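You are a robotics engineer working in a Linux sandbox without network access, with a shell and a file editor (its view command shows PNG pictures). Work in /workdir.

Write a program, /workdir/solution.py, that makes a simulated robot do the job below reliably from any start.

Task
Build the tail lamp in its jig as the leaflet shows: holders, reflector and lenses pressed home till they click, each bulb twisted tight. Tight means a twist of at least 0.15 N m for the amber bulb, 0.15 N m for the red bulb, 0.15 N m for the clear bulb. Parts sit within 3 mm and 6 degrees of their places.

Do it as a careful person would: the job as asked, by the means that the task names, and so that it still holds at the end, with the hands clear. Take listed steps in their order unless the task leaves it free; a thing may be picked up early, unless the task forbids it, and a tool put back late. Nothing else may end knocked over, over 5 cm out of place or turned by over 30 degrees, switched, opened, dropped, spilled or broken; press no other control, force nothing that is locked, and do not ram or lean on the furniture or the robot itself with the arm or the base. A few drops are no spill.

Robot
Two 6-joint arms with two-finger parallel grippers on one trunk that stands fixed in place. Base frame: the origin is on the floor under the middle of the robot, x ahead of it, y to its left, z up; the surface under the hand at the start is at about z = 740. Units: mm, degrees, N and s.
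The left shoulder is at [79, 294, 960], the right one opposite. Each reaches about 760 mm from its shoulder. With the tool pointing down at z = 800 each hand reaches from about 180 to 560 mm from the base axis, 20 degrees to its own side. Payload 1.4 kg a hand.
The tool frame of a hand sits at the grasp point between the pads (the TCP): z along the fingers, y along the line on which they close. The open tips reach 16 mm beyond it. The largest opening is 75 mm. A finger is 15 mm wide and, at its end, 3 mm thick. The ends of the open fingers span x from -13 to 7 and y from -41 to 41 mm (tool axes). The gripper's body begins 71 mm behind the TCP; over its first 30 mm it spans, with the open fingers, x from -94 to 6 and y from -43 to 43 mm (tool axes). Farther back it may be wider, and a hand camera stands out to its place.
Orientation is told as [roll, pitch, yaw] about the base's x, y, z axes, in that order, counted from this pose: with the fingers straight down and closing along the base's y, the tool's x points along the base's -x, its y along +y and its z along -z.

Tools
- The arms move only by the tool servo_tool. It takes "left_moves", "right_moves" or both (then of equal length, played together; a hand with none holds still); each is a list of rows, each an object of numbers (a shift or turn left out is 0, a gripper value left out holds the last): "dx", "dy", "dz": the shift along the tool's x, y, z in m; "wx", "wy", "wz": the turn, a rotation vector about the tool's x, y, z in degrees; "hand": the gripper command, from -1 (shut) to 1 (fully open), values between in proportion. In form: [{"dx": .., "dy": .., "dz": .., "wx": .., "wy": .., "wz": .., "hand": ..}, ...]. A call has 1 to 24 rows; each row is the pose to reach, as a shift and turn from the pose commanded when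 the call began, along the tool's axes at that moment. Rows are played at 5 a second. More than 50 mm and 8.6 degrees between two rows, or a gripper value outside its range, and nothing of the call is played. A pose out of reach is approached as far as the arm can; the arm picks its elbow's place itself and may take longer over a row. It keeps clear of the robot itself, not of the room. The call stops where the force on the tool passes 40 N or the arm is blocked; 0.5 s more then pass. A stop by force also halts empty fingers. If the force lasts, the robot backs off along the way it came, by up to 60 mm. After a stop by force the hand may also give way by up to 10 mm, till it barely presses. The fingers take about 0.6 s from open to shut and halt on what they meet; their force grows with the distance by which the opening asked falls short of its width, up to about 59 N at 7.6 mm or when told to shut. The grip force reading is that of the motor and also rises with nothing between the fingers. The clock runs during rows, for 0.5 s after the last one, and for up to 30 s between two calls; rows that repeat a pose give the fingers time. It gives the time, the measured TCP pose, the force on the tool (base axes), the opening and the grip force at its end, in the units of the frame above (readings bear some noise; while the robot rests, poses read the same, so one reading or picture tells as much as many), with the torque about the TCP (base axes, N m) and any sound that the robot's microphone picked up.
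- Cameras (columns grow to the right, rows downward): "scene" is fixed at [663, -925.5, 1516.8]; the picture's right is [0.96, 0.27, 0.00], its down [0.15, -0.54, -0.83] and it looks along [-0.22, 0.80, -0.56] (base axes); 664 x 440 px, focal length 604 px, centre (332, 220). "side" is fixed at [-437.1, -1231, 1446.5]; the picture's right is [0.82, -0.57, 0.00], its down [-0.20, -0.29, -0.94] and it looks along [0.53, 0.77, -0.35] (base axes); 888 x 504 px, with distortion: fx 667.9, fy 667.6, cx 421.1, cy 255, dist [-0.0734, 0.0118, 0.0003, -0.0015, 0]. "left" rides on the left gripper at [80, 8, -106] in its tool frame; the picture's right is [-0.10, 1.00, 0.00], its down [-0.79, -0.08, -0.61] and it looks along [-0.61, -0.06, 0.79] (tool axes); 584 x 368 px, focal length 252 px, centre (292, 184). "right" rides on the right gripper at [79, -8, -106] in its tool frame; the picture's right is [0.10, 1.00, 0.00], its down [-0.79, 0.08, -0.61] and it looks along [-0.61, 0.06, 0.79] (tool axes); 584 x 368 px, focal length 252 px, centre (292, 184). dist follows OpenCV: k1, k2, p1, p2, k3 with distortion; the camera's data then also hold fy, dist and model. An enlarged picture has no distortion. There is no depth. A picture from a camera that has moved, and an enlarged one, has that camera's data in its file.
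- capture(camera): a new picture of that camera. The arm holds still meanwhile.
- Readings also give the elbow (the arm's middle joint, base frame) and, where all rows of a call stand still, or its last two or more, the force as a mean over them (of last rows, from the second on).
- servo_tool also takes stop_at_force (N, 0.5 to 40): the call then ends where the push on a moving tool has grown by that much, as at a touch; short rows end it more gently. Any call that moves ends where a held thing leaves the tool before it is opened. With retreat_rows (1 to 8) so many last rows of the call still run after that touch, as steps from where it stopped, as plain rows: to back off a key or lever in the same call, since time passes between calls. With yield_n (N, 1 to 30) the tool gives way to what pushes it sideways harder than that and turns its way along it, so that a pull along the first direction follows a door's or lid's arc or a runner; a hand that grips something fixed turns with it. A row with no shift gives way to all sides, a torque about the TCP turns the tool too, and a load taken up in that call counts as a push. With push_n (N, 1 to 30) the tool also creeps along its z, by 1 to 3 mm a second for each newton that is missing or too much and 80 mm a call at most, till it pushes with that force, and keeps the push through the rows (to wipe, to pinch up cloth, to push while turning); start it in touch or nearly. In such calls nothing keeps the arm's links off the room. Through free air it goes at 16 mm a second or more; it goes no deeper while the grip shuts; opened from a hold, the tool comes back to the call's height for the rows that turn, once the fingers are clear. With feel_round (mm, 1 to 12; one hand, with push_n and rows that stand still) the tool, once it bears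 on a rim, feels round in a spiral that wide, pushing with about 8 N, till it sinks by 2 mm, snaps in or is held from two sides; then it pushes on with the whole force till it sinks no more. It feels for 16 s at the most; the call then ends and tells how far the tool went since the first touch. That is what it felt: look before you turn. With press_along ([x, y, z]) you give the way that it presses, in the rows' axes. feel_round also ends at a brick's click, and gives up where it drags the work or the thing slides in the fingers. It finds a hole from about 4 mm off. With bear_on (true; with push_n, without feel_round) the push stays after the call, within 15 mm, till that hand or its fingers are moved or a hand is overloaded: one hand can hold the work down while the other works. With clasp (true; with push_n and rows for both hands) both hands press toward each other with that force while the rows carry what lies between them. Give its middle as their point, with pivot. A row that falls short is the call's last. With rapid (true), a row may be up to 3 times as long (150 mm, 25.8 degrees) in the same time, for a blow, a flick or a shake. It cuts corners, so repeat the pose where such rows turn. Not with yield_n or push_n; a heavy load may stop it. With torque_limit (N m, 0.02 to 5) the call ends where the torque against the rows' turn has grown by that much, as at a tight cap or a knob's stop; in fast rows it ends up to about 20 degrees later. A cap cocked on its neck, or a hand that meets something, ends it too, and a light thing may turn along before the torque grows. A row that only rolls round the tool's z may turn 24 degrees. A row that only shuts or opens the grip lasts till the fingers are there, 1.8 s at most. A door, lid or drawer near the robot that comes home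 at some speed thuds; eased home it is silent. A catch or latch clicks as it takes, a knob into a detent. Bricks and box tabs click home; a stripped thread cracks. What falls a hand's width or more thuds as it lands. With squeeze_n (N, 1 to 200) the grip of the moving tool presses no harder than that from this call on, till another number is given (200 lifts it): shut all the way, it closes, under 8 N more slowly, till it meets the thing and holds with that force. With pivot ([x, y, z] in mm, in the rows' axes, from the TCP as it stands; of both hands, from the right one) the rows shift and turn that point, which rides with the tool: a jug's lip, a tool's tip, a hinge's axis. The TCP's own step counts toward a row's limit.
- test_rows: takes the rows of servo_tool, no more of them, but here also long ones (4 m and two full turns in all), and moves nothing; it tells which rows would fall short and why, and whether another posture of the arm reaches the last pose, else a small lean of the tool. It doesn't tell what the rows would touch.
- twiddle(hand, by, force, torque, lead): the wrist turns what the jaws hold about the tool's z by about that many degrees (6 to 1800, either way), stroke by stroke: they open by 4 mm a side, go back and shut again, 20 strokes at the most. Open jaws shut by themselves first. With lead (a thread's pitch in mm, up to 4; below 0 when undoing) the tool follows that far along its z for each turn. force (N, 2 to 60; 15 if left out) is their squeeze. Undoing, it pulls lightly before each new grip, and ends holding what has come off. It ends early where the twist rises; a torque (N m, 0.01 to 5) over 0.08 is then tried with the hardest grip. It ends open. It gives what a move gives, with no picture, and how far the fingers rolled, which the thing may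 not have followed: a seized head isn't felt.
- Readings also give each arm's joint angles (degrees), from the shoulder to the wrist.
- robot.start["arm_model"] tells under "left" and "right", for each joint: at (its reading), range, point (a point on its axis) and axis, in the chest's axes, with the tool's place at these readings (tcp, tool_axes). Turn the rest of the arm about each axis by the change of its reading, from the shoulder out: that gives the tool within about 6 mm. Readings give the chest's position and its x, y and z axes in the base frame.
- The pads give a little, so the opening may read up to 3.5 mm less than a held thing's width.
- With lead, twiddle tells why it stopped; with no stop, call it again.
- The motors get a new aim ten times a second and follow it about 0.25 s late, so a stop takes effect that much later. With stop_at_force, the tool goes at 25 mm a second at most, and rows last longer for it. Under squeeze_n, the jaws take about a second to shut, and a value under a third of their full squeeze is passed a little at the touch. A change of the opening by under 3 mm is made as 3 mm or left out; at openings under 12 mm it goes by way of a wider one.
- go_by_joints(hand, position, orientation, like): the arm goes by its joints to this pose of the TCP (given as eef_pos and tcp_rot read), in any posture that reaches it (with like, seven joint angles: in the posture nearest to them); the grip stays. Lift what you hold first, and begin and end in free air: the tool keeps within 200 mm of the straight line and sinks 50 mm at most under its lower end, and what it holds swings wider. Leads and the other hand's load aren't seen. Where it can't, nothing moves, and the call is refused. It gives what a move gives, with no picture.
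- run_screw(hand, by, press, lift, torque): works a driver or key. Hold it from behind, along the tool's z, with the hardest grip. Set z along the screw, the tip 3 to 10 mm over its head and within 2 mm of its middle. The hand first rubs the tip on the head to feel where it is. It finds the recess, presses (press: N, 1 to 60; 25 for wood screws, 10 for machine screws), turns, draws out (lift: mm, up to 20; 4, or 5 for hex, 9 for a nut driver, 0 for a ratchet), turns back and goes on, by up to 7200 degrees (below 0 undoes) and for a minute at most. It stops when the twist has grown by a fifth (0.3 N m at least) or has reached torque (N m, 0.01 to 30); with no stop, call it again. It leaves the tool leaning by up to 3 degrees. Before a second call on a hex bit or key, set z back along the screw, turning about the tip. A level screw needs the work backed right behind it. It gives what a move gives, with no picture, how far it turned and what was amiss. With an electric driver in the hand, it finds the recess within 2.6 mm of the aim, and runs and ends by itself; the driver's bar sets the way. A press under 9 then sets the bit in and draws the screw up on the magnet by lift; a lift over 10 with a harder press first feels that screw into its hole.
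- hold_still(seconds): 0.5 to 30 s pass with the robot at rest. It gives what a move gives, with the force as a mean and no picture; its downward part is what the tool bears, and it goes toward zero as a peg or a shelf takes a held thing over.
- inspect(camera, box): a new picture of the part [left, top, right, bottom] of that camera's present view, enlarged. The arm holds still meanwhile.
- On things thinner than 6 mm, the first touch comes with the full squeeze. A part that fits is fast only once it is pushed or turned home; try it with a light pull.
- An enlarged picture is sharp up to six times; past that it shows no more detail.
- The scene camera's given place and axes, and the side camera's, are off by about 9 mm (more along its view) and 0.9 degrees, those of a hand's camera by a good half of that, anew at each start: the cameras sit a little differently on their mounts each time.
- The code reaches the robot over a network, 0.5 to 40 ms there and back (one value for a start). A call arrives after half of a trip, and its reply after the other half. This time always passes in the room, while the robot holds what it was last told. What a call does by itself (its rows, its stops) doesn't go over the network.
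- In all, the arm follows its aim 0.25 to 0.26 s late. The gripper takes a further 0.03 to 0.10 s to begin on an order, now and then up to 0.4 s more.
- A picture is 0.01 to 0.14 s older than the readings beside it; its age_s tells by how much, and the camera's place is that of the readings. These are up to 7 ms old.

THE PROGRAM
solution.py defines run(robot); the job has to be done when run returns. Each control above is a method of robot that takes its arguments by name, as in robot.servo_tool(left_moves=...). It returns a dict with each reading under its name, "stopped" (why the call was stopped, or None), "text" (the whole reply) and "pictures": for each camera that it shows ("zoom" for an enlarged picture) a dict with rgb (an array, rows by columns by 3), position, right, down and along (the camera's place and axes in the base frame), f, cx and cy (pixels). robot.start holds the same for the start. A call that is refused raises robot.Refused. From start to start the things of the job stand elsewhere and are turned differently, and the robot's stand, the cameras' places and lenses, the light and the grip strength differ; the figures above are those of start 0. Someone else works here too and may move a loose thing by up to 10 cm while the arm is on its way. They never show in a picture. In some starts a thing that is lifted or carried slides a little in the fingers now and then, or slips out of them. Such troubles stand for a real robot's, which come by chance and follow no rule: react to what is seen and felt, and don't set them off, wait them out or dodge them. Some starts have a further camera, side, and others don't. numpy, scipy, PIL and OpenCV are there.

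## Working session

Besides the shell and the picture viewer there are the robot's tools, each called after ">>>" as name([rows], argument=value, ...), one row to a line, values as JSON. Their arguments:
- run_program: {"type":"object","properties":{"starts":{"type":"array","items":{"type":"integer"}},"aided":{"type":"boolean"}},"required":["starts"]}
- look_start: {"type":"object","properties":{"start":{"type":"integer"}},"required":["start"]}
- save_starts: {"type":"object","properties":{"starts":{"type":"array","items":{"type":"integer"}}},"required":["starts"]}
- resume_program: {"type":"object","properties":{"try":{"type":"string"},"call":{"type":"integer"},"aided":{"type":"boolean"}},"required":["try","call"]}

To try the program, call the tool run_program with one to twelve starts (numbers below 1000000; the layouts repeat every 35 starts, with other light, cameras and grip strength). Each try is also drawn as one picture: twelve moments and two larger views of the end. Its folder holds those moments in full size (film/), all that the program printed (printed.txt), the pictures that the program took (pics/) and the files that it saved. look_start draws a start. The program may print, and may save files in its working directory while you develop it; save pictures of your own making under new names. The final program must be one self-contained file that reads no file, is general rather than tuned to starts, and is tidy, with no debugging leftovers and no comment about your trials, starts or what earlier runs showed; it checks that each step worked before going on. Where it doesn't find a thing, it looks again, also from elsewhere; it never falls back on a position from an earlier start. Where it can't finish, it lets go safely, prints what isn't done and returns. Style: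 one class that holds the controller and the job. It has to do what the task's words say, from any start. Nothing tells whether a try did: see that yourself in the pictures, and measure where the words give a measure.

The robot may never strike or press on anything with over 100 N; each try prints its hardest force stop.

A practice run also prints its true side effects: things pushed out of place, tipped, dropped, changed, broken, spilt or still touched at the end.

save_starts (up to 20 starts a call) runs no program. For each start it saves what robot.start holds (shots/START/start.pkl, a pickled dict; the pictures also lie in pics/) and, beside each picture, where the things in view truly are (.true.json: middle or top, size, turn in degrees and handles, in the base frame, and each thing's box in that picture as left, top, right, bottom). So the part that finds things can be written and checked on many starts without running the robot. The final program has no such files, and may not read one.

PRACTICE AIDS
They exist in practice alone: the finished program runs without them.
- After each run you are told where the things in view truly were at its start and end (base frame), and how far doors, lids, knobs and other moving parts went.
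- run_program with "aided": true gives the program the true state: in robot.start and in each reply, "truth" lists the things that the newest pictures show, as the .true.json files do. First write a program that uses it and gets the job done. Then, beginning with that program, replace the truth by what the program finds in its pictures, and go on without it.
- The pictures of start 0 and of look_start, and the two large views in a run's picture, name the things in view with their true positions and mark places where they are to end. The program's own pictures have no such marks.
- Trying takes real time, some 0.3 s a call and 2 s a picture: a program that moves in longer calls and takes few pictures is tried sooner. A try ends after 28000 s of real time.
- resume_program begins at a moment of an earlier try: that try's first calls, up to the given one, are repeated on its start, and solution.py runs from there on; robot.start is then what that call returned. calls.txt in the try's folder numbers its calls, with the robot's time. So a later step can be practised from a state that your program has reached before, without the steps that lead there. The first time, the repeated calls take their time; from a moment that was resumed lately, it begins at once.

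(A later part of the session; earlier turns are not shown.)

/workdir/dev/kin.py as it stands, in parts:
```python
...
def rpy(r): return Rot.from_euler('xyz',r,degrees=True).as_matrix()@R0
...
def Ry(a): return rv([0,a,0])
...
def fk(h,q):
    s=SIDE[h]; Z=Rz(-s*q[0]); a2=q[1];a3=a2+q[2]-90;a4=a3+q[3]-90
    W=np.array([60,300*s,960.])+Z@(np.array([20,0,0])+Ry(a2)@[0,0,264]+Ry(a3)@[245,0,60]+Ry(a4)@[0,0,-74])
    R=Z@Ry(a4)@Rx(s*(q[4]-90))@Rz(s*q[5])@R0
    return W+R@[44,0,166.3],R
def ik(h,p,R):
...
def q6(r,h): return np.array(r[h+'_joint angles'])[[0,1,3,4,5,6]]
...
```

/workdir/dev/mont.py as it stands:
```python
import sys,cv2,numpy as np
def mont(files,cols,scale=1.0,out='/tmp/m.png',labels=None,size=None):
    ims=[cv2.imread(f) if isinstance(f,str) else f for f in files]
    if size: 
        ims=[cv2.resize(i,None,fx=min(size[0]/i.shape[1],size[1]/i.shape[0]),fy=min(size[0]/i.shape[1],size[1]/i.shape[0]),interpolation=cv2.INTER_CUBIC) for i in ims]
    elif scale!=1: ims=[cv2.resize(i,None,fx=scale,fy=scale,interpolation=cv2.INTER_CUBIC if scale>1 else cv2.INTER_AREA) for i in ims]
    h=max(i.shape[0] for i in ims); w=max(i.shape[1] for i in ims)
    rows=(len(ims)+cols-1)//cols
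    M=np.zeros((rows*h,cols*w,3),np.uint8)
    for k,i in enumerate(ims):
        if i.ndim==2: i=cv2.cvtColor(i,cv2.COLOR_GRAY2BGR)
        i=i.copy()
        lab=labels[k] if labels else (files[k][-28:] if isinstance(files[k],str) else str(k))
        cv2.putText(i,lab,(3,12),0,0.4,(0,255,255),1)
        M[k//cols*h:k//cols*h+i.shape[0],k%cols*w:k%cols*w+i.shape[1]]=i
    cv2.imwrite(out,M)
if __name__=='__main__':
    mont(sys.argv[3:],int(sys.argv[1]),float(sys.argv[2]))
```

View /tmp/m.png

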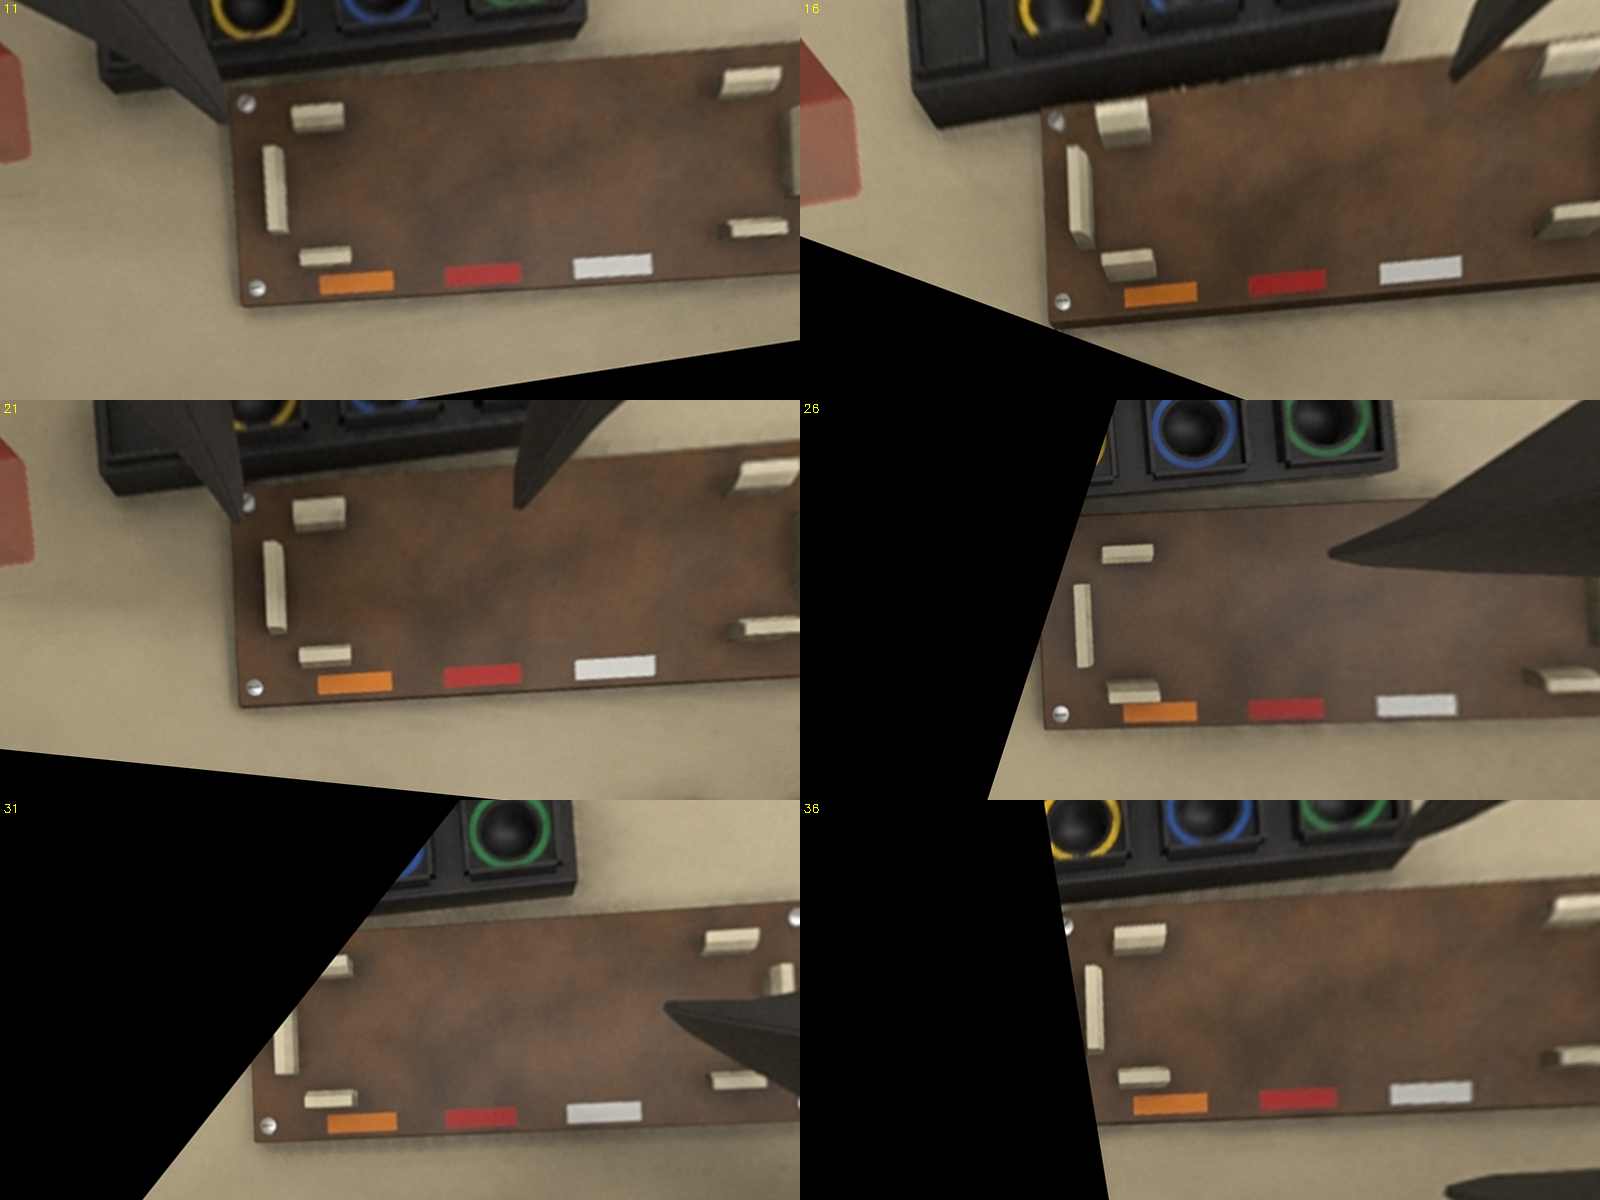

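```bash
cd /workdir; cat > dev/geo.py <<'E'
import numpy as np, cv2
from scipy.spatial import ConvexHull
from scipy.spatial.transform import Rotation as Rot
def rv(v): return cv2.Rodrigues(np.radians(np.asarray(v,float)))[0]
def lg(R): return np.degrees(Rot.from_matrix(R).as_rotvec())
def pose(p=(0,0,0),R=None):
    T=np.eye(4); T[:3,3]=p
    if R is not None: T[:3,:3]=R
    return T
inv=np.linalg.inv
def apply(T,X): return np.asarray(X,float)@T[:3,:3].T+T[:3,3]
def step(d): return pose(d[:3],rv(d[3:]))
def diff(A,B):
    D=inv(A)@B; return np.r_[D[:3,3],lg(D[:3,:3])]
def unit(v): 
    v=np.asarray(v,float); return v/np.maximum(np.linalg.norm(v,axis=-1,keepdims=True),1e-9)
def ring(r,z,x=0,y=0,n=40):
    a=np.arange(n)*2*np.pi/n; return np.c_[x+r*np.cos(a),y+r*np.sin(a),np.full(n,z)]
def rect(x0,x1,y0,y1,z,r=0):
    if not r: return np.array([[x1,y1,z],[x0,y1,z],[x0,y0,z],[x1,y0,z]],float)
    a=np.radians([0,30,60,90]); out=[]
    for k,(x,y) in enumerate(((x1-r,y1-r),(x0+r,y1-r),(x0+r,y0+r),(x1-r,y0+r))):
        out.append(np.c_[x+r*np.cos(a+k*np.pi/2),y+r*np.sin(a+k*np.pi/2),np.full(4,z)])
    return np.vstack(out)
BRIGHT=np.array([1,1,1])/3; DARK=-BRIGHT; ANY=np.zeros(3)
def along(a,b,gap):
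    n=max(1,int(round(np.linalg.norm(b-a)/gap))); t=(np.arange(n)+.5)[:,None]/n
    return a+(b-a)*t
def solid(v,cue=ANY,crease=False,gap=2.,n=None):
    """rows: X(3) T(3) N1(3) N2(3) out(3) cue(3) sharp"""
    v=np.vstack(v); h=ConvexHull(v); rows=[]; N=h.equations[:,:3]
    for f,nb in enumerate(h.neighbors):
        for k,g in enumerate(nb):
            c=N[f]@N[g]
            if g<f or c>0.9998: continue
            a,b=v[np.delete(h.simplices[f],k)]
            X=along(a,b,gap)
            rows.append(np.c_[X,np.tile(np.r_[unit(b-a),N[f],N[g],unit(N[f]+N[g]),cue,crease and c<0.85],(len(X),1))])
    return dict(edges=np.vstack(rows),planes=[np.unique(h.equations.round(4),axis=0)],points=v)
def painted(v,cue,gap=2.,up=(0,0,1),sign=1):
    rows=[]
    for a,b in zip(v,np.roll(v,-1,0)):
        X=along(a,b,gap); T=unit(b-a)
        rows.append(np.c_[X,np.tile(np.r_[T,up,up,sign*np.cross(T,up),cue,2],(len(X),1))])
    return dict(edges=np.vstack(rows),planes=[],points=np.zeros((0,3)))
def join(*P): return dict(edges=np.vstack([p['edges'] for p in P]),planes=sum((p['planes'] for p in P),[]),points=np.vstack([p['points'] for p in P]))
def hidden(C,X,planes,shrink=0.3):
    out=np.zeros(len(X),bool)
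    for P in planes:
        a=P[:,:3]@C+P[:,3]+shrink; b=X@P[:,:3].T+P[:,3]+shrink
        with np.errstate(divide='ignore',invalid='ignore'):
            t=a/(a-b)
        miss=((a>0)&(b>0)).any(1)
        lo=np.where((a>0)&(b<=0),t,0).max(1); hi=np.where((a<=0)&(b>0),t,1).min(1)
        out|=~miss&(lo<hi)
    return out
def camT(p):
    U,_,V=np.linalg.svd(np.array([p['right'],p['down'],p['along']]).T); return pose(p['position'],U@V)
def proj(p,X): return X[...,:2]/np.maximum(X[...,2:],1)*p['f']+[p['cx']-.5,p['cy']-.5]
def prep(p):
    if 'img' not in p: p['img']=cv2.GaussianBlur(p['rgb'].astype('f4'),(0,0),0.7)
    return p
def sample(img,u): return cv2.remap(img,u[...,0].astype('f4'),u[...,1].astype('f4'),cv2.INTER_LINEAR,borderMode=cv2.BORDER_REPLICATE)
def visible(p,M,T,mask=None):
    """T: object in camera"""
    E=M['edges']; C=inv(T)[:3,3]; V=unit(C-E[:,:3])
    f1=(V*E[:,6:9]).sum(1); f2=(V*E[:,9:12]).sum(1)
    sil=(f1>0)!=(f2>0); keep=sil|((np.minimum(f1,f2)>0.12)&(E[:,18]>0))
    X=apply(T,E[:,:3]); u=proj(p,X); h,w=p['rgb'].shape[:2]
    keep&=(X[:,2]>30)&(u[:,0]>3)&(u[:,0]<w-4)&(u[:,1]>3)&(u[:,1]<h-4)
    i=np.flatnonzero(keep); i=i[~hidden(C,E[i,:3],M['planes'])]
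    if mask is not None: i=i[~mask[u[i,1].round().astype(int),u[i,0].round().astype(int)]]
    E=E[i];X=X[i];u=u[i]
    t=proj(p,X+E[:,3:6]@T[:3,:3].T*.1)-u; n=unit(t[:,::-1]*[1,-1])
    o=proj(p,X+E[:,12:15]@T[:3,:3].T*.1)-u; n*=np.where((n*o).sum(1)<0,-1,1)[:,None]
    cue=E[:,15:18]*(sil[i]|(E[:,18]>1))[:,None]
    return i,u,n,cue
def search(p,u,n,cue,reach):
    s=np.arange(-reach-2,reach+2.01,1.); t=n[:,::-1]*[1,-1]
    U=u[:,None]+s[None,:,None]*n[:,None]
    I=sum(sample(p['img'],U+k*t[:,None]) for k in(-1.2,0,1.2))/3
    G=(I[:,:-2]-I[:,2:])/2
    r=np.where(cue.any(1)[:,None],(G*cue[:,None]).sum(2),np.sqrt((G*G).mean(2)))
    peak=(r[:,1:-1]>=r[:,:-2])&(r[:,1:-1]>r[:,2:])
    sc=np.where(peak,np.sqrt(np.maximum(r[:,1:-1],0))*np.exp(-0.5*(s[2:-2]/reach)**2),0)
    k=sc.argmax(1)+1; j=np.arange(len(u)); a,b,c=r[j,k-1],r[j,k],r[j,k+1]
    d=s[k+1]+np.clip(0.5*(a-c)/np.minimum(a-2*b+c,-1e-6),-.5,.5)
    return d,np.where(sc.max(1)>0,b,0)
def jac(p,T,X,n):
    Y=apply(T,X); z=Y[:,2:]
    g=np.c_[n/z,-(n*Y[:,:2]).sum(1,keepdims=True)/z**2]*p['f']@T[:3,:3]
    return np.c_[g,np.cross(X,g)*np.pi/180]
def fit(p,M,T,sig,reaches=(12,8,5,3,2),mask=None,floor=1.5):
    prep(p); T0=T; W=np.diag(1/np.array(sig,float)**2)
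    for reach in reaches:
        i,u,n,cue=visible(p,M,T,mask)
        if len(i)<10: return None
        d,b=search(p,u,n,cue,reach); X=M['edges'][i,:3]; tgt=u+d[:,None]*n; w0=np.clip((b-floor)/4,0,1)
        for c in (reach/2,reach/3,reach/4,reach/4):
            r=((tgt-proj(p,apply(T,X)))*n).sum(1); J=jac(p,T,X,n); w=w0/(1+(r/c)**2)**2
            H=J.T@(J*w[:,None]); dd=np.linalg.solve(H+W,J.T@(w*r)+W@diff(T,T0)); T=T@step(dd)
    return dict(T=T,H=H,i=i,u=u,n=n,tgt=tgt,w=w,w0=w0,r=r,X=X,good=np.mean((np.abs(r)<1)&(w0>0.3)))
def draw(p,fits,s=2):
    im=cv2.resize(p['rgb'][...,::-1].copy(),None,fx=s,fy=s,interpolation=cv2.INTER_CUBIC)
    for f in fits:
        if f is None: continue
        for u,w in zip(proj(p,apply(f['T'],f['X'])),f['w']):
            cv2.circle(im,tuple(((u+.5)*s*8-4).astype(int)),6,(0,255,0) if w>0.2 else (255,0,255),-1,cv2.LINE_AA,3)
    return im
def finger_mask(p):
    g=cv2.GaussianBlur(p['rgb'].astype('f4'),(0,0),1); return cv2.dilate(((g.max(2)<70)&(g.max(2)-g.min(2)<12)).astype('u1'),np.ones((7,7)))>0
E
cat > dev/jigcal.py <<'E'
import sys; sys.path.insert(0,'dev')
from geo import *
import pickle
from mont import mont
np.set_printoptions(precision=2,suppress=True,linewidth=200)
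P0=dict(L=138,W=52,th=8,sx=130,sy=45,sr=3.5,sh=1,mx=-85,mp=60,ml=18,my=-45,mw=5,ex=119,ew=7,el=20,h=12,h2=7,c=3,yx=30,px=98,pl=12)
def jig(P):
    g=type('g',(),P); parts=[solid([rect(-g.L,g.L,-g.W,g.W,z) for z in(0,-g.th)],DARK,gap=5)]
    for a in(-1,1):
        for b in(-1,1):
            parts.append(solid([ring(g.sr,z,a*g.sx,b*g.sy,12) for z in(0,g.sh)],BRIGHT))
            x0,x1=sorted((a*(g.px-g.pl),a*(g.px+g.pl)))
            parts.append(solid([rect(x0,x1,*sorted((b*(g.yx+c),b*(g.yx+g.ew))),z) for z,c in((0,0),(g.h2,0),(g.h,g.c))],BRIGHT,True))
        parts.append(solid([rect(*sorted((a*(g.ex+c),a*(g.ex+g.ew))),-g.el,g.el,z) for z,c in((0,0),(g.h2,0),(g.h,g.c))],BRIGHT,True))
    for k,cue in enumerate(([1,0,-.5],[1,-.5,-.5],BRIGHT)):
        x=g.mx+k*g.mp; parts.append(painted(rect(x-g.ml,x+g.ml,g.my-g.mw,g.my+g.mw,0.),cue))
    return join(*parts)
def shape_jac(make,P,keys,M):
    from scipy.spatial import cKDTree
    D=[]
    E=M['edges']
    for k in keys:
        Q=dict(P);Q[k]+=0.05; F=make(Q)['edges']
        key=lambda E:np.c_[E[:,:3],E[:,12:15]*2]
        j=cKDTree(key(F)).query(key(E))[1]
        d=(F[j,:3]-E[:,:3]); d-=E[:,3:6]*(d*E[:,3:6]).sum(1,keepdims=True); d/=0.05
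        d[np.linalg.norm(d,axis=1)>3.5]=0
        D.append(d)
    return np.array(D)
def shape_fit(make,P,keys,pics,Ts,iters,masks,sig=(30,30,30,10,10,10)):
    for reaches in iters:
        M=make(P); D=shape_jac(make,P,keys,M); A=np.eye(len(keys))*0.3; B=np.zeros(len(keys)); F=[]
        for k,p in enumerate(pics):
            f=fit(p,M,Ts[k],sig,reaches,masks[k]); F.append(f)
            if f is None: continue
            Ts[k]=f['T']; J=jac(p,f['T'],f['X'],f['n']); S=np.einsum('knd,nd->nk',D[:,f['i']],J[:,:3]); w=f['w']
            Hi=inv(f['H']+np.diag(1/np.array(sig)**2.)); C=S.T@(J*w[:,None])
            A+=S.T@(S*w[:,None])-C@Hi@C.T; B+=S.T@(w*f['r'])-C@Hi@(J.T@(w*f['r']))
        d=np.linalg.solve(A,B)
        for k,v in zip(keys,d): P[k]+=np.clip(v,-2,2)
    print(np.array([f['good'] if f else 0 for f in F]))
    print({k:round(float(v),2) for k,v in P.items()})
    return F
if __name__=='__main__':
    L=pickle.load(open('runs/004_start12/log.pkl','rb'))
    pics=[list(r['pictures'].values())[0] for i,(n,kw,r,c,t) in enumerate(L) if n in('capture','inspect')]
    TJ=pose([448,-6,748],rv([0,0,-87])); masks=[finger_mask(p) for p in pics]
    M=jig(P0); Ts=[]
    for p,m in zip(pics,masks):
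        best=None
        for dx,dy in((0,0),(0,10),(0,-10),(-12,0),(-12,10),(-12,-10),(-22,0)):
            f=fit(p,M,inv(camT(p))@TJ@pose([dx,dy,0]),(10,10,10,3,3,3),[int(r*p['f']/252) for r in(14,10,7,5,3)],m)
            if f and(best is None or f['w'].sum()>best['w'].sum()): best=f
        Ts.append(best['T'])
    P=dict(P0); keys=[k for k in P if k!='mp']
    F=shape_fit(jig,P,keys,pics,Ts,[(6,5),(5,4),(4,3),(4,3),(3,3),(3,2),(2,2),(2,2),(2,2)],masks)
    pickle.dump((P,Ts,F),open('/tmp/jig.pkl','wb'))
    mont([draw(pics[k],[F[k]],1.5) for k in(0,1,4,7)],2)
E
time python3 dev/jigcal.py
```

```text
[0.68 0.56 0.73 0.7  0.56 0.72 0.64 0.58 0.68 0.72 0.48 0.68 0.62 0.79 0.54 0.57 0.6  0.79 0.7  0.67 0.66 0.72 0.73 0.7  0.77 0.6  0.72 0.64 0.62 0.75 0.61 0.67 0.65 0.67 0.6  0.75 0.49 0.63 0.54
 0.73 0.66 0.7  0.51 0.65 0.69 0.67 0.67 0.54 0.76 0.68 0.72 0.49 0.67 0.7  0.23 0.7  0.69 0.59 0.49 0.44]
{'L': 139.59, 'W': 53.28, 'th': 7.1, 'sx': 131.52, 'sy': 44.83, 'sr': 3.71, 'sh': 1.14, 'mx': -83.95, 'mp': 60.0, 'ml': 17.61, 'my': -45.25, 'mw': 4.55, 'ex': 118.98, 'ew': 7.01, 'el': 19.7, 'h': 10.57, 'h2': 8.28, 'c': 3.95, 'yx': 29.85, 'px': 97.35, 'pl': 11.6}
real	0m19.041s
user	0m18.872s
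sys	0m0.287s
```

View /tmp/m.png

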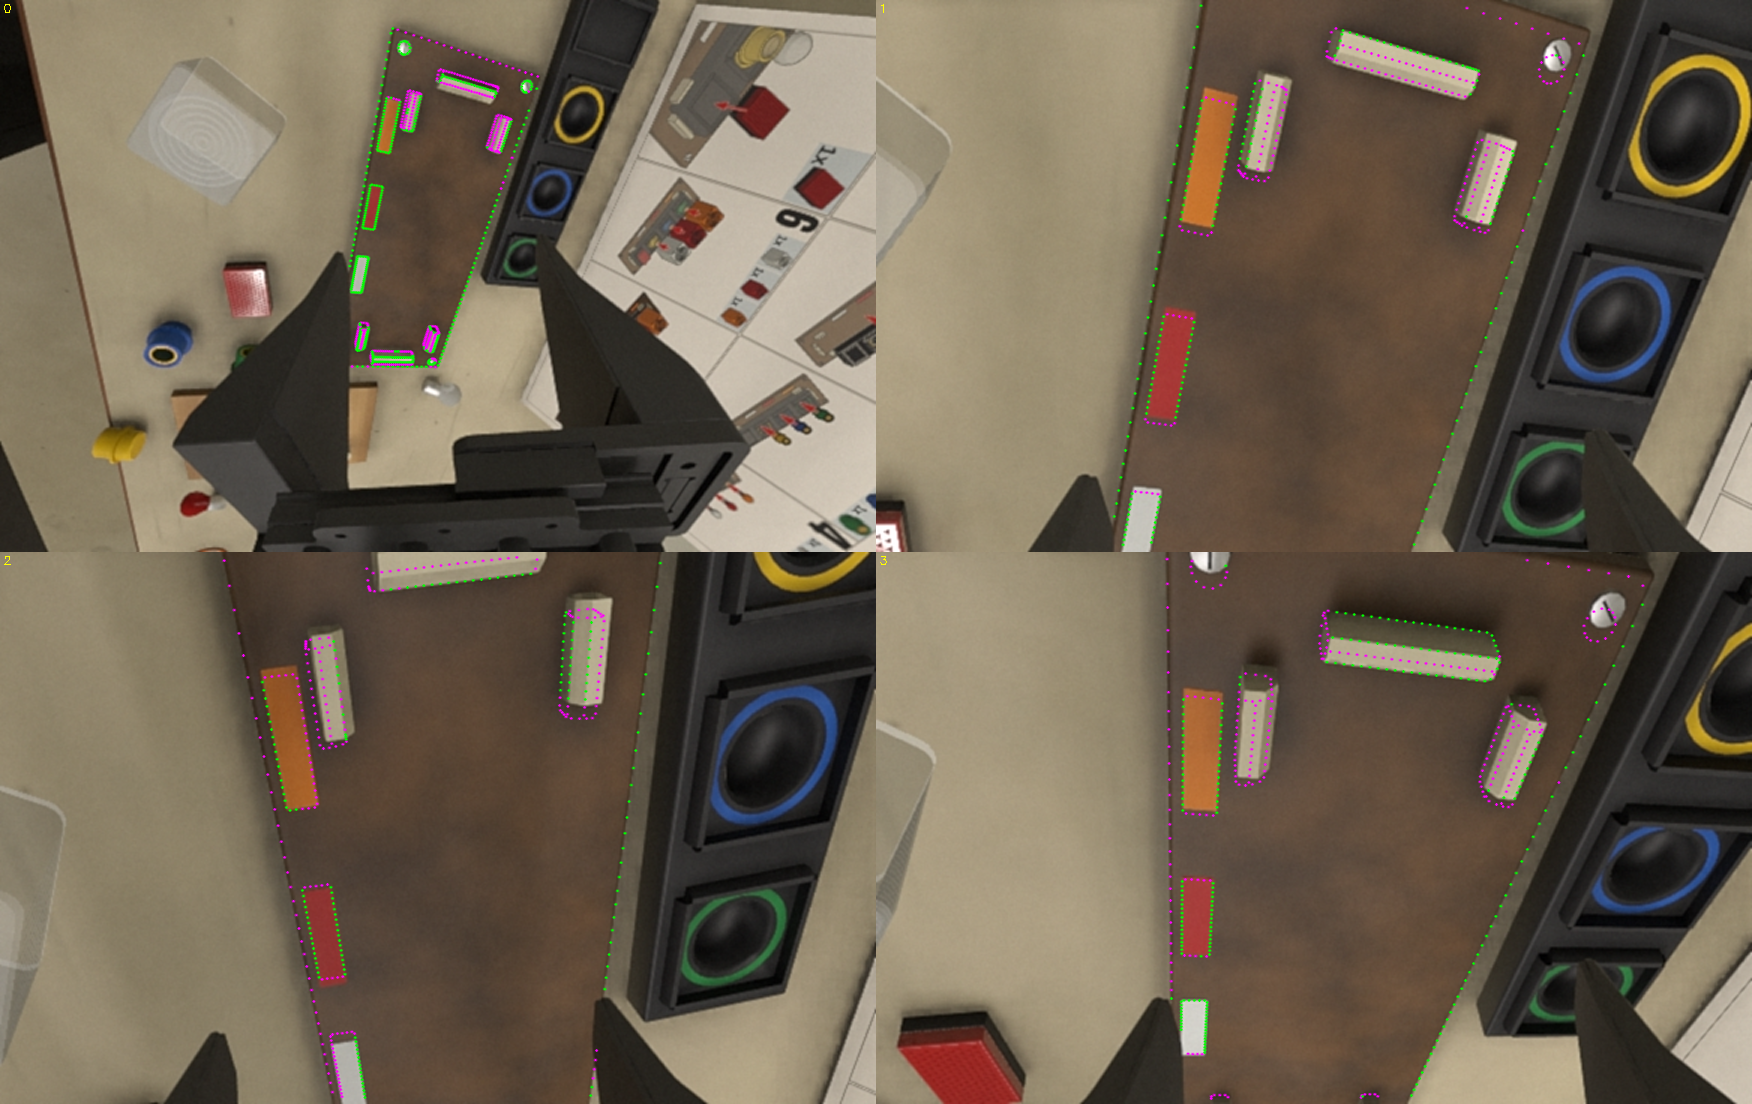

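```bash
cd /workdir; sed -i 's/\[(6,5),(5,4),(4,3),(4,3),(3,3),(3,2),(2,2),(2,2),(2,2)\]/[(16,12)]*4+[(12,9)]*4+[(9,7)]*3+[(6,5),(5,4),(4,3),(4,3),(3,3),(3,2),(2,2),(2,2),(2,2)]/; s/L=138,W=52,th=8,sx=130/L=141,W=53,th=8,sx=133/; s/h=12,h2=7/h=14,h2=9/' dev/jigcal.py; sed -i 's/for k in(0,1,4,7)\],2/for k in(1,7)],2/' dev/jigcal.py; time python3 dev/jigcal.py
```

```text
[0.77 0.97 0.83 0.83 0.94 0.82 0.8  0.9  0.87 0.94 0.93 0.84 0.91 0.94 0.85 0.81 0.79 0.9  0.85 0.93 0.81 0.9  0.95 0.89 0.85 0.92 0.89 0.87 0.91 0.91 0.87 0.95 0.81 0.78 0.94 0.88 0.84 0.94 0.84
 0.89 0.92 0.85 0.85 0.94 0.86 0.84 0.92 0.88 0.84 0.99 0.84 0.84 0.91 0.82 0.88 0.89 0.84 0.83 0.84 0.81]
{'L': 139.75, 'W': 52.97, 'th': 7.34, 'sx': 131.67, 'sy': 44.56, 'sr': 3.79, 'sh': 1.25, 'mx': -83.37, 'mp': 60.0, 'ml': 17.59, 'my': -45.01, 'mw': 4.53, 'ex': 114.94, 'ew': 7.86, 'el': 19.39, 'h': 10.34, 'h2': 6.36, 'c': 2.87, 'yx': 28.75, 'px': 96.85, 'pl': 11.64}
real	0m28.232s
user	0m28.123s
sys	0m0.255s
```

View /tmp/m.png

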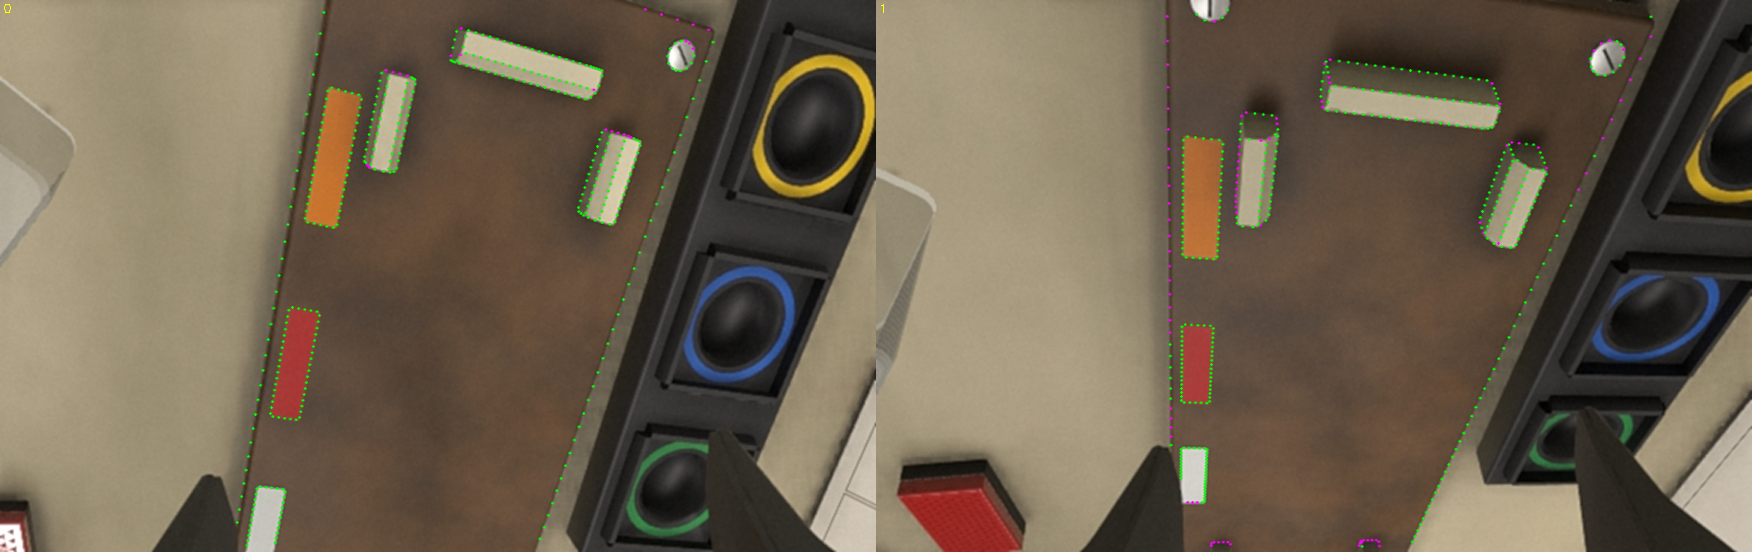

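```bash
cd /workdir; cat > /tmp/a.py <<'E'
import sys; sys.path.insert(0,'dev')
from jigcal import *
import kin
from scipy.optimize import least_squares
P,Ts,F=pickle.load(open('/tmp/jig.pkl','rb'))
P={k:v*62/60 for k,v in P.items()}
for T in Ts: T[:3,3]*=62/60
L=pickle.load(open('runs/004_start12/log.pkl','rb'))
pics=[];Q=[];QC=[];kind=[]
for n,kw,r,c,t in L:
    if n=='servo_tool': last=r
    if n in('capture','inspect'): pics.append(list(r['pictures'].values())[0]); Q.append(kin.q6(last,'left')); QC.append(kin.ik('left',*c['left'])); kind.append(n); pics[-1]['tcp']=pose(last['left_eef_pos'],kin.rpy(last['left_tcp_rot']))
masks=[finger_mask(p) for p in pics]
F=shape_fit(jig,P,[k for k in P if k!='mp'],pics,Ts,[(2,2)]*3,masks)
pickle.dump((pics,Q,QC,kind,F),open('/tmp/jig2.pkl','wb'))
for k in range(12): print(kind[k],diff(pics[0]['tcp'],pics[0]['tcp']@inv(pics[k]['tcp'])@camT(pics[k])), diff(inv(F[k-1]['T']),inv(F[k]['T'])) if kind[k]=='inspect' else '')
E
python3 /tmp/a.py; cat > /tmp/b.py <<'E'
import sys; sys.path.insert(0,'dev')
from jigcal import *
import kin
from scipy.optimize import least_squares
pics,Q,QC,kind,F=pickle.load(open('/tmp/jig2.pkl','rb'))
I=[k for k in range(len(pics)) if kind[k]=='capture']
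MT=inv(pics[0]['tcp'])@camT(pics[0])
def feats(q,qc):
    a2=q[1];a3=a2+q[2]-90;a4=a3+q[3]-90
    p,R=kin.fk('left',q); W=p-R@[44,0,166.3]; g=W+R@[10,0,70]
    tau=[]
    for j in range(6):
        d=np.zeros(6);d[j]=.1
        def h(q):
            a2=q[1];a3=a2+q[2]-90;p,R=kin.fk('left',q);W=p-R@[44,0,166.3]
            e=(kin.Ry(a2)@[0,0,264])[2]; f=e+(kin.Ry(a3)@[245,0,60])[2]
            return 1.5*e+0.8*f+0.9*(W+R@[10,0,70])[2]
        tau.append(-(h(q+d)-h(q))/np.radians(.1)*9.81e-3)
    return np.array(tau),qc-q
FT=[feats(Q[k],QC[k]) for k in range(len(pics))]
def model(x,k,use):
    tau,e=FT[k]; q=Q[k]+x[9:15]+use[0]*x[15:21]*tau+use[1]*x[21:27]*np.tanh(tau/0.05)+use[2]*x[27:33]*np.tanh(e/[.05,.2,.2,.3,.3,.3])
    return pose(*kin.fk('left',q))@MT@step(x[3:9])
def res(x,use):
    TJ=pose([448+x[0],-6+x[1],748],rv([0,0,-87+x[2]]))
    r=[diff(model(x,k,use)@inv(MT),TJ@inv(F[k]['T'])@inv(MT))*[1,1,1,4,4,4] for k in I]
    return np.r_[np.ravel(r),x[3:9]/[5,5,5,.5,.5,.5],x[9:]/3]
for use in((0,0,0),(1,0,0),(1,1,0),(1,0,1),(1,1,1)):
    s=least_squares(res,np.zeros(33),args=(use,),loss='soft_l1'); r=s.fun[:6*len(I)].reshape(-1,6)/[1,1,1,4,4,4]
    print(use,'rms',r.std(0),'\n  jig',s.x[:3],'mount',s.x[3:9],'\n  off',s.x[9:15],'flex',s.x[15:21],'gsign',s.x[21:27],'dir',s.x[27:])
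TJ=pose([448+s.x[0],-6+s.x[1],748],rv([0,0,-87+s.x[2]]))
for k in I[:12]: print(Q[k],FT[k][0],diff(pics[k]['tcp'],TJ@inv(F[k]['T'])@inv(MT@step(s.x[3:9]))))
E
python3 /tmp/b.py
```

```text
[0.78 0.96 0.83 0.83 0.94 0.82 0.81 0.91 0.87 0.94 0.93 0.84 0.91 0.94 0.85 0.81 0.79 0.9  0.85 0.93 0.82 0.9  0.94 0.9  0.85 0.91 0.89 0.87 0.92 0.91 0.87 0.94 0.82 0.78 0.94 0.88 0.85 0.94 0.84
 0.89 0.9  0.86 0.85 0.94 0.85 0.85 0.93 0.87 0.83 0.98 0.85 0.84 0.91 0.82 0.89 0.89 0.83 0.83 0.85 0.82]
{'L': 144.37, 'W': 54.73, 'th': 7.59, 'sx': 136.05, 'sy': 46.04, 'sr': 3.92, 'sh': 1.28, 'mx': -86.13, 'mp': 62.0, 'ml': 18.18, 'my': -46.51, 'mw': 4.68, 'ex': 118.77, 'ew': 8.13, 'el': 20.08, 'h': 10.66, 'h2': 6.55, 'c': 2.98, 'yx': 29.71, 'px': 100.07, 'pl': 12.05}
capture [  79.51    8.01 -106.69  -28.51  -31.44   91.88] 
inspect [  79.3     8.48 -106.69  -28.52  -31.49   92.03] [ 0.26  0.89  0.09  0.08 -0.05  0.35]
capture [  79.69    7.75 -107.3   -28.46  -31.37   91.78] 
capture [  79.26    8.09 -107.11  -28.49  -31.46   91.86] 
inspect [  79.08    8.61 -106.69  -28.53  -31.57   92.04] [ 0.26  0.29 -0.06  0.06 -0.06 -0.03]
capture [  80.      7.51 -107.21  -28.45  -31.42   91.68] 
capture [  79.17    7.58 -107.11  -28.55  -31.47   91.87] 
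inspect [  78.97    8.46 -106.52  -28.63  -31.63   92.16] [ 1.09 -0.15  0.12 -0.21 -0.22  0.3 ]
capture [  79.46    7.35 -107.58  -28.56  -31.16   91.65] 
capture [  79.9     7.98 -107.27  -28.4   -31.28   91.67] 
inspect [  80.15    7.71 -107.51  -28.37  -31.11   91.58] [-0.06 -1.03 -1.54 -0.11  0.15 -0.15]
capture [  79.67    7.97 -106.74  -28.53  -31.47   91.82] 
(0, 0, 0) rms [1.06 0.93 1.15 0.21 0.23 0.29] 
  jig [-1.58 11.4  -2.45] mount [-2.04 -2.09 -3.87  0.51  0.2   0.29] 
  off [-0.    0.08  0.61  1.01  2.39 -2.08] flex [0. 0. 0. 0. 0. 0.] gsign [0. 0. 0. 0. 0. 0.] dir [0. 0. 0. 0. 0. 0.]
(1, 0, 0) rms [1.03 0.89 1.13 0.19 0.22 0.29] 
  jig [-0.86 11.   -2.44] mount [-2.06 -2.67 -3.24  0.53  0.2   0.29] 
  off [ 0.    0.43 -0.12  1.25  2.4  -2.08] flex [ 0.   -0.02  0.07  0.59  0.35  0.91] gsign [0. 0. 0. 0. 0. 0.] dir [0. 0. 0. 0. 0. 0.]
(1, 1, 0) rms [1.02 0.87 1.13 0.19 0.22 0.29] 
  jig [-0.85 10.99 -2.43] mount [-2.06 -2.67 -3.26  0.53  0.2   0.29] 
  off [ 0.    0.23 -0.04  1.26  2.4  -2.07] flex [ 0.   -0.02  0.05  0.32  0.17 -0.06] gsign [ 0.    0.23 -0.04  0.07  0.03  0.13] dir [0. 0. 0. 0. 0. 0.]
(1, 0, 1) rms [1.   0.91 0.98 0.17 0.19 0.17] 
  jig [-0.99 10.89 -2.45] mount [-1.91 -2.51 -3.62  0.5   0.21  0.3 ] 
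  off [-0.    0.1  -0.77  1.23  2.4  -2.03] flex [ 0.    0.02  0.21  0.32  0.17 -2.15] gsign [ 0. -0.  0.  0. -0. -0.] dir [-0.06 -0.12 -0.01 -0.07 -0.05 -0.23]
(1, 1, 1) rms [0.99 0.92 0.98 0.17 0.19 0.16] 
  jig [-0.96 10.87 -2.45] mount [-1.91 -2.46 -3.66  0.51  0.21  0.3 ] 
  off [ 0.    0.06 -0.41  1.22  2.4  -2.02] flex [ 0.    0.02  0.23  0.13 -0.05 -0.04] gsign [-0.    0.06 -0.41  0.05  0.05 -0.24] dir [-0.06 -0.12 -0.   -0.06 -0.05 -0.24]
[ 42.1  37.6  69.4  68.1 101.4 -24.3] [-0.    9.29  4.23  0.03 -0.16  0.02] [ 9.21  4.98  0.63 -1.36  2.44  1.96]
[ 41.1  52.9  46.2  78.8 102.5  17.2] [-0.   10.77  4.15 -0.04 -0.11  0.02] [ 4.18  8.84  1.47 -2.72  0.48  2.78]
[ 40.   33.5  88.4  45.5  90.5 -46.6] [-0.    8.79  4.21  0.22 -0.07  0.01] [ 9.22  0.04  0.76 -0.38  3.11  2.12]
[23.4 48.9 51.2 79.9 79.1 37.9] [ 0.   10.38  4.13 -0.07  0.17 -0.01] [ 0.55 10.31  3.07 -2.79 -0.42  2.05]
[ 26.6  25.3 101.5  33.4  76.6 -43. ] [-0.    7.79  4.24  0.37  0.08  0.01] [ 9.85  0.38  0.32 -0.46  3.    1.44]
[ 43.4  29.3  95.5  37.1 107.1  28. ] [-0.    8.3   4.24  0.32 -0.14  0.01] [ 3.14 11.53  2.02 -2.85  0.38  2.92]
[16.4 56.7 47.9 80.  76.  68.1] [-0.   11.    4.07 -0.13  0.23 -0.  ] [-7.31  7.99  2.51 -2.25 -1.18  1.58]
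[26.7 46.3 67.6 63.5 85.9 26.5] [-0.   10.11  4.12 -0.02  0.08 -0.01] [ 2.25 10.92  2.33 -2.86  0.38  1.74]
[ 38.   31.7  92.8  42.4 107.5  55.7] [-0.    8.53  4.17  0.24 -0.11 -0.  ] [-0.75 11.29  3.19 -2.81 -0.84  2.86]
[ 36.6  53.8  54.   76.6  85.9 -66.2] [-0.   10.75  4.06 -0.13 -0.04 -0.01] [ 9.25  0.81 -1.15  0.4   2.92  1.51]
[ 26.2  19.6 101.2  38.4  81.3  17.9] [-0.    7.18  4.39  0.37  0.11 -0.02] [ 5.62  9.39  0.95 -2.7   1.26  2.11]
[ 58.1  46.1  72.   61.  114.9 -66.5] [-0.   10.03  4.06 -0.02 -0.33  0.02] [ 7.94 -1.23  1.65  0.58  3.01  2.62]
```

```bash
cd /workdir; cat > dev/partcal.py <<'E'
import sys; sys.path.insert(0,'dev')
from jigcal import *
import glob,json
def load(run,n):
    f=glob.glob(f'runs/{run}/pics/{n:03d}_*.png')[0]; p=json.load(open(f[:-3]+'json')); p['rgb']=cv2.imread(f)[...,::-1].copy(); return p
def G(P): return type('g',(),P)
def holder(P,cue=ANY):
    g=G(P)
    return join(solid([ring(g.r1-g.c,0),ring(g.r1,g.ch),ring(g.r1,g.f0)],cue,True,1),solid([ring(16,g.f0),ring(16,g.f1)],cue,True,1),solid([ring(g.r2,g.f1),ring(g.r2,g.H)],cue,True,1),
       painted(ring(g.b0,g.H),ANY),painted(ring(g.b1,g.H-g.bd),ANY),painted(ring(g.b2,g.H-g.bd),ANY))
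def bulb(P,cue=ANY):
    g=G(P)
    gl=[ring(g.R*np.cos(a),g.zc+g.R*np.sin(a),n=32) for a in np.radians(np.arange(-30,90,12))]
    return join(solid([ring(g.r-g.c,0),ring(g.r,g.c),ring(g.r,g.z1)],ANY,False,1),solid([ring(g.r2,g.z1)]+gl,cue,False,1))
def lens(P,cue=ANY):
    g=G(P)
    return solid([rect(-28,28,-28,28,0,g.r),rect(-g.t,g.t,-g.t,g.t,g.h-g.c,g.r),rect(-g.t+g.c,g.t-g.c,-g.t+g.c,g.t-g.c,g.h,g.r)],cue,False,1.5)
def housing(P):
    g=G(P); parts=[solid([rect(-118,118,-29,29,z) for z in(0,g.h)],DARK,True,3)]
    for k,cue in enumerate(([-.5,1,-.5],[-.5,-.2,1],[.7,.7,-1])):
        x=g.x0+62*k
        parts+=[painted(ring(g.r0,g.h,x),cue),painted(ring(g.r1,g.h,x),-np.array(cue),sign=1),painted(ring(g.r2,g.h,x),ANY)]
        for a in range(4):
            w=[rect(g.ci,g.co-c,-g.cl,g.cl,z) for z,c in((g.h,0),(g.H-g.cz,0),(g.H,g.cc))]
            parts.append(solid([np.vstack(w)@rv([0,0,90*a]).T+[x,0,0]],ANY,True))
    for s in(-1,1):
        parts.append(solid([rect(*sorted((g.fx+s*g.fi,g.fx+s*(g.fi+g.fw))),-g.fj-g.fw,g.fj+g.fw,z) for z in(g.h,g.fh)],ANY,True))
        parts.append(solid([rect(g.fx-g.fi,g.fx+g.fi,*sorted((s*g.fj,s*(g.fj+g.fw))),z) for z in(g.h,g.fh)],ANY,True))
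    return join(*parts)
def init(make,P,pics,TW,sig,masks):
    M=make(P); Ts=[]; rng=np.random.default_rng(0)
    for p,m,T in zip(pics,masks,TW):
        best=None
        for k in range(40):
            f=fit(p,M,inv(camT(p))@pose(rng.normal(0,8,3)*[1,1,0])@T,sig,(30,20,14,10,7,5),m)
            if f and(best is None or f['w'].sum()>best['w'].sum()): best=f
        Ts.append(best['T'])
    return Ts
IT=[(12,9)]*3+[(9,7)]*3+[(6,5),(5,4),(4,3),(4,3),(3,3),(3,2),(2,2),(2,2)]
def lying(c,yaw,tilt,h): return pose(c,rv([0,0,yaw])@rv([0,tilt,0]))@pose([0,0,-h/2])
if __name__=='__main__':
    R='005_start0'; out=[]
    w=sys.argv[1]
    if w=='housing':
        pics=[load(R,n) for n in(4,8,13,16,20,23)]; masks=[None]*6
        P=dict(h=18,H=24,x0=-86,r0=19.5,r1=16.5,r2=14.5,ci=21,co=24.5,cl=22,cz=2,cc=1.5,fx=94,fi=16,fj=24,fw=2.5,fh=22)
        Ts=init(housing,P,pics,[pose([278,122,740],rv([0,0,90]))]*6,(8,8,8,3,3,3),masks)
        F=shape_fit(housing,P,list(P),pics,Ts,IT,masks)
    if w=='holder':
        pics=[load(R,n) for n in(26,31,53,57,62)]; masks=[None]*5
        P=dict(r1=13,c=1.5,ch=1.5,f0=12,f1=14.5,r2=13,H=30,b0=10.2,b1=9,b2=7.8,bd=1)
        Ts=init(lambda P:holder(P,[.5,.5,-1]),P,pics[:2],[pose([436,128,748])]*2,(8,8,8,3,3,3),masks)+init(lambda P:holder(P,[-.5,-.5,1]),P,pics[2:],[lying([359,9,756],184,90,30)]*3,(8,8,8,5,5,5),masks)
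        F=shape_fit(holder,P,[k for k in P if k!='H'],pics,Ts,IT,masks)
    if w=='lens':
        pics=[load(R,n) for n in(38,41,45,48)]; masks=[None]*4; mk=lambda P:lens(P,[1,-.3,-.7])
        P=dict(r=4,t=27,h=56,c=1)
        Ts=init(mk,P,pics,[pose([552,135,740],rv([0,0,80]))]+[pose([361,349,740],rv([0,0,-20]))]*3,(8,8,8,2,2,2),masks)
        F=shape_fit(mk,P,list(P),pics,Ts,IT,masks)
    if w=='bulb':
        pics=[load(R,n) for n in(34,67,31)]; masks=[None]*3
        P=dict(R=13,zc=34,r=7.5,c=1.5,z1=17,r2=7.5)
        Ts=init(lambda P:bulb(P,[1,-.5,-.5]),P,pics[:1],[lying([419,75,759],-144,81,47)],(8,8,8,3,12,3),masks)+init(lambda P:bulb(P,[-.7,-.3,1]),P,pics[1:2],[lying([482,-176,761],110,81,47)],(8,8,8,3,22,3),masks)
        pics=pics[:2]
        F=shape_fit(bulb,P,[k for k in P if k!='R'],pics,Ts,IT,masks)
    mont([draw(p,[f],1.2) for p,f in zip(pics,F)][:6],3 if len(pics)>4 else 2,out=f'/tmp/{w}.png')
E
for w in housing holder lens bulb; do python3 dev/partcal.py $w; done
```

```text
[0.84 0.7  0.82 0.85 0.92 0.76]
{'h': 17.24, 'H': 23.0, 'x0': -86.29, 'r0': 19.92, 'r1': 16.75, 'r2': 14.72, 'ci': 20.99, 'co': 24.41, 'cl': 21.15, 'cz': 6.23, 'cc': 1.52, 'fx': 94.01, 'fi': 16.88, 'fj': 24.98, 'fw': 1.62, 'fh': 21.11}
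[0.88 0.79 0.79 0.84 0.82]
{'r1': 12.82, 'c': 1.73, 'ch': 1.55, 'f0': 11.95, 'f1': 14.53, 'r2': 12.83, 'H': 30.0, 'b0': 9.69, 'b1': 9.0, 'b2': 7.8, 'bd': 1.0}
[0.96 1.   0.96 0.99]
{'r': 4.72, 't': 27.96, 'h': 56.9, 'c': 1.91}
[0.77 0.67]
{'R': 13.0, 'zc': 35.88, 'r': 7.69, 'c': 2.15, 'z1': 19.11, 'r2': 7.24}
```

View /tmp/housing.png

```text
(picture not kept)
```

```bash
cd /workdir; ls dev; python3 - <<'E'
import sys; sys.path.insert(0,'dev')
from partcal import *
a=cv2.imread('/tmp/bulb.png'); 
p=load('005_start0',41)['rgb'][...,::-1]; q=load('005_start0',48)['rgb'][...,::-1]
def en(i): 
    g=i.astype('f4'); return np.clip(cv2.GaussianBlur(g,(0,0),1)+5*(cv2.GaussianBlur(g,(0,0),1.2)-cv2.GaussianBlur(g,(0,0),6)),0,255).astype('u1')
mont([a[:,:a.shape[1]//2],a[:,a.shape[1]//2:],cv2.resize(en(p),None,fx=1.2,fy=1.2),cv2.resize(en(q),None,fx=1.2,fy=1.2)],2)
E
```

```text
__pycache__
geo.py
jigcal.py
kin.py
list.py
mont.py
partcal.py
```

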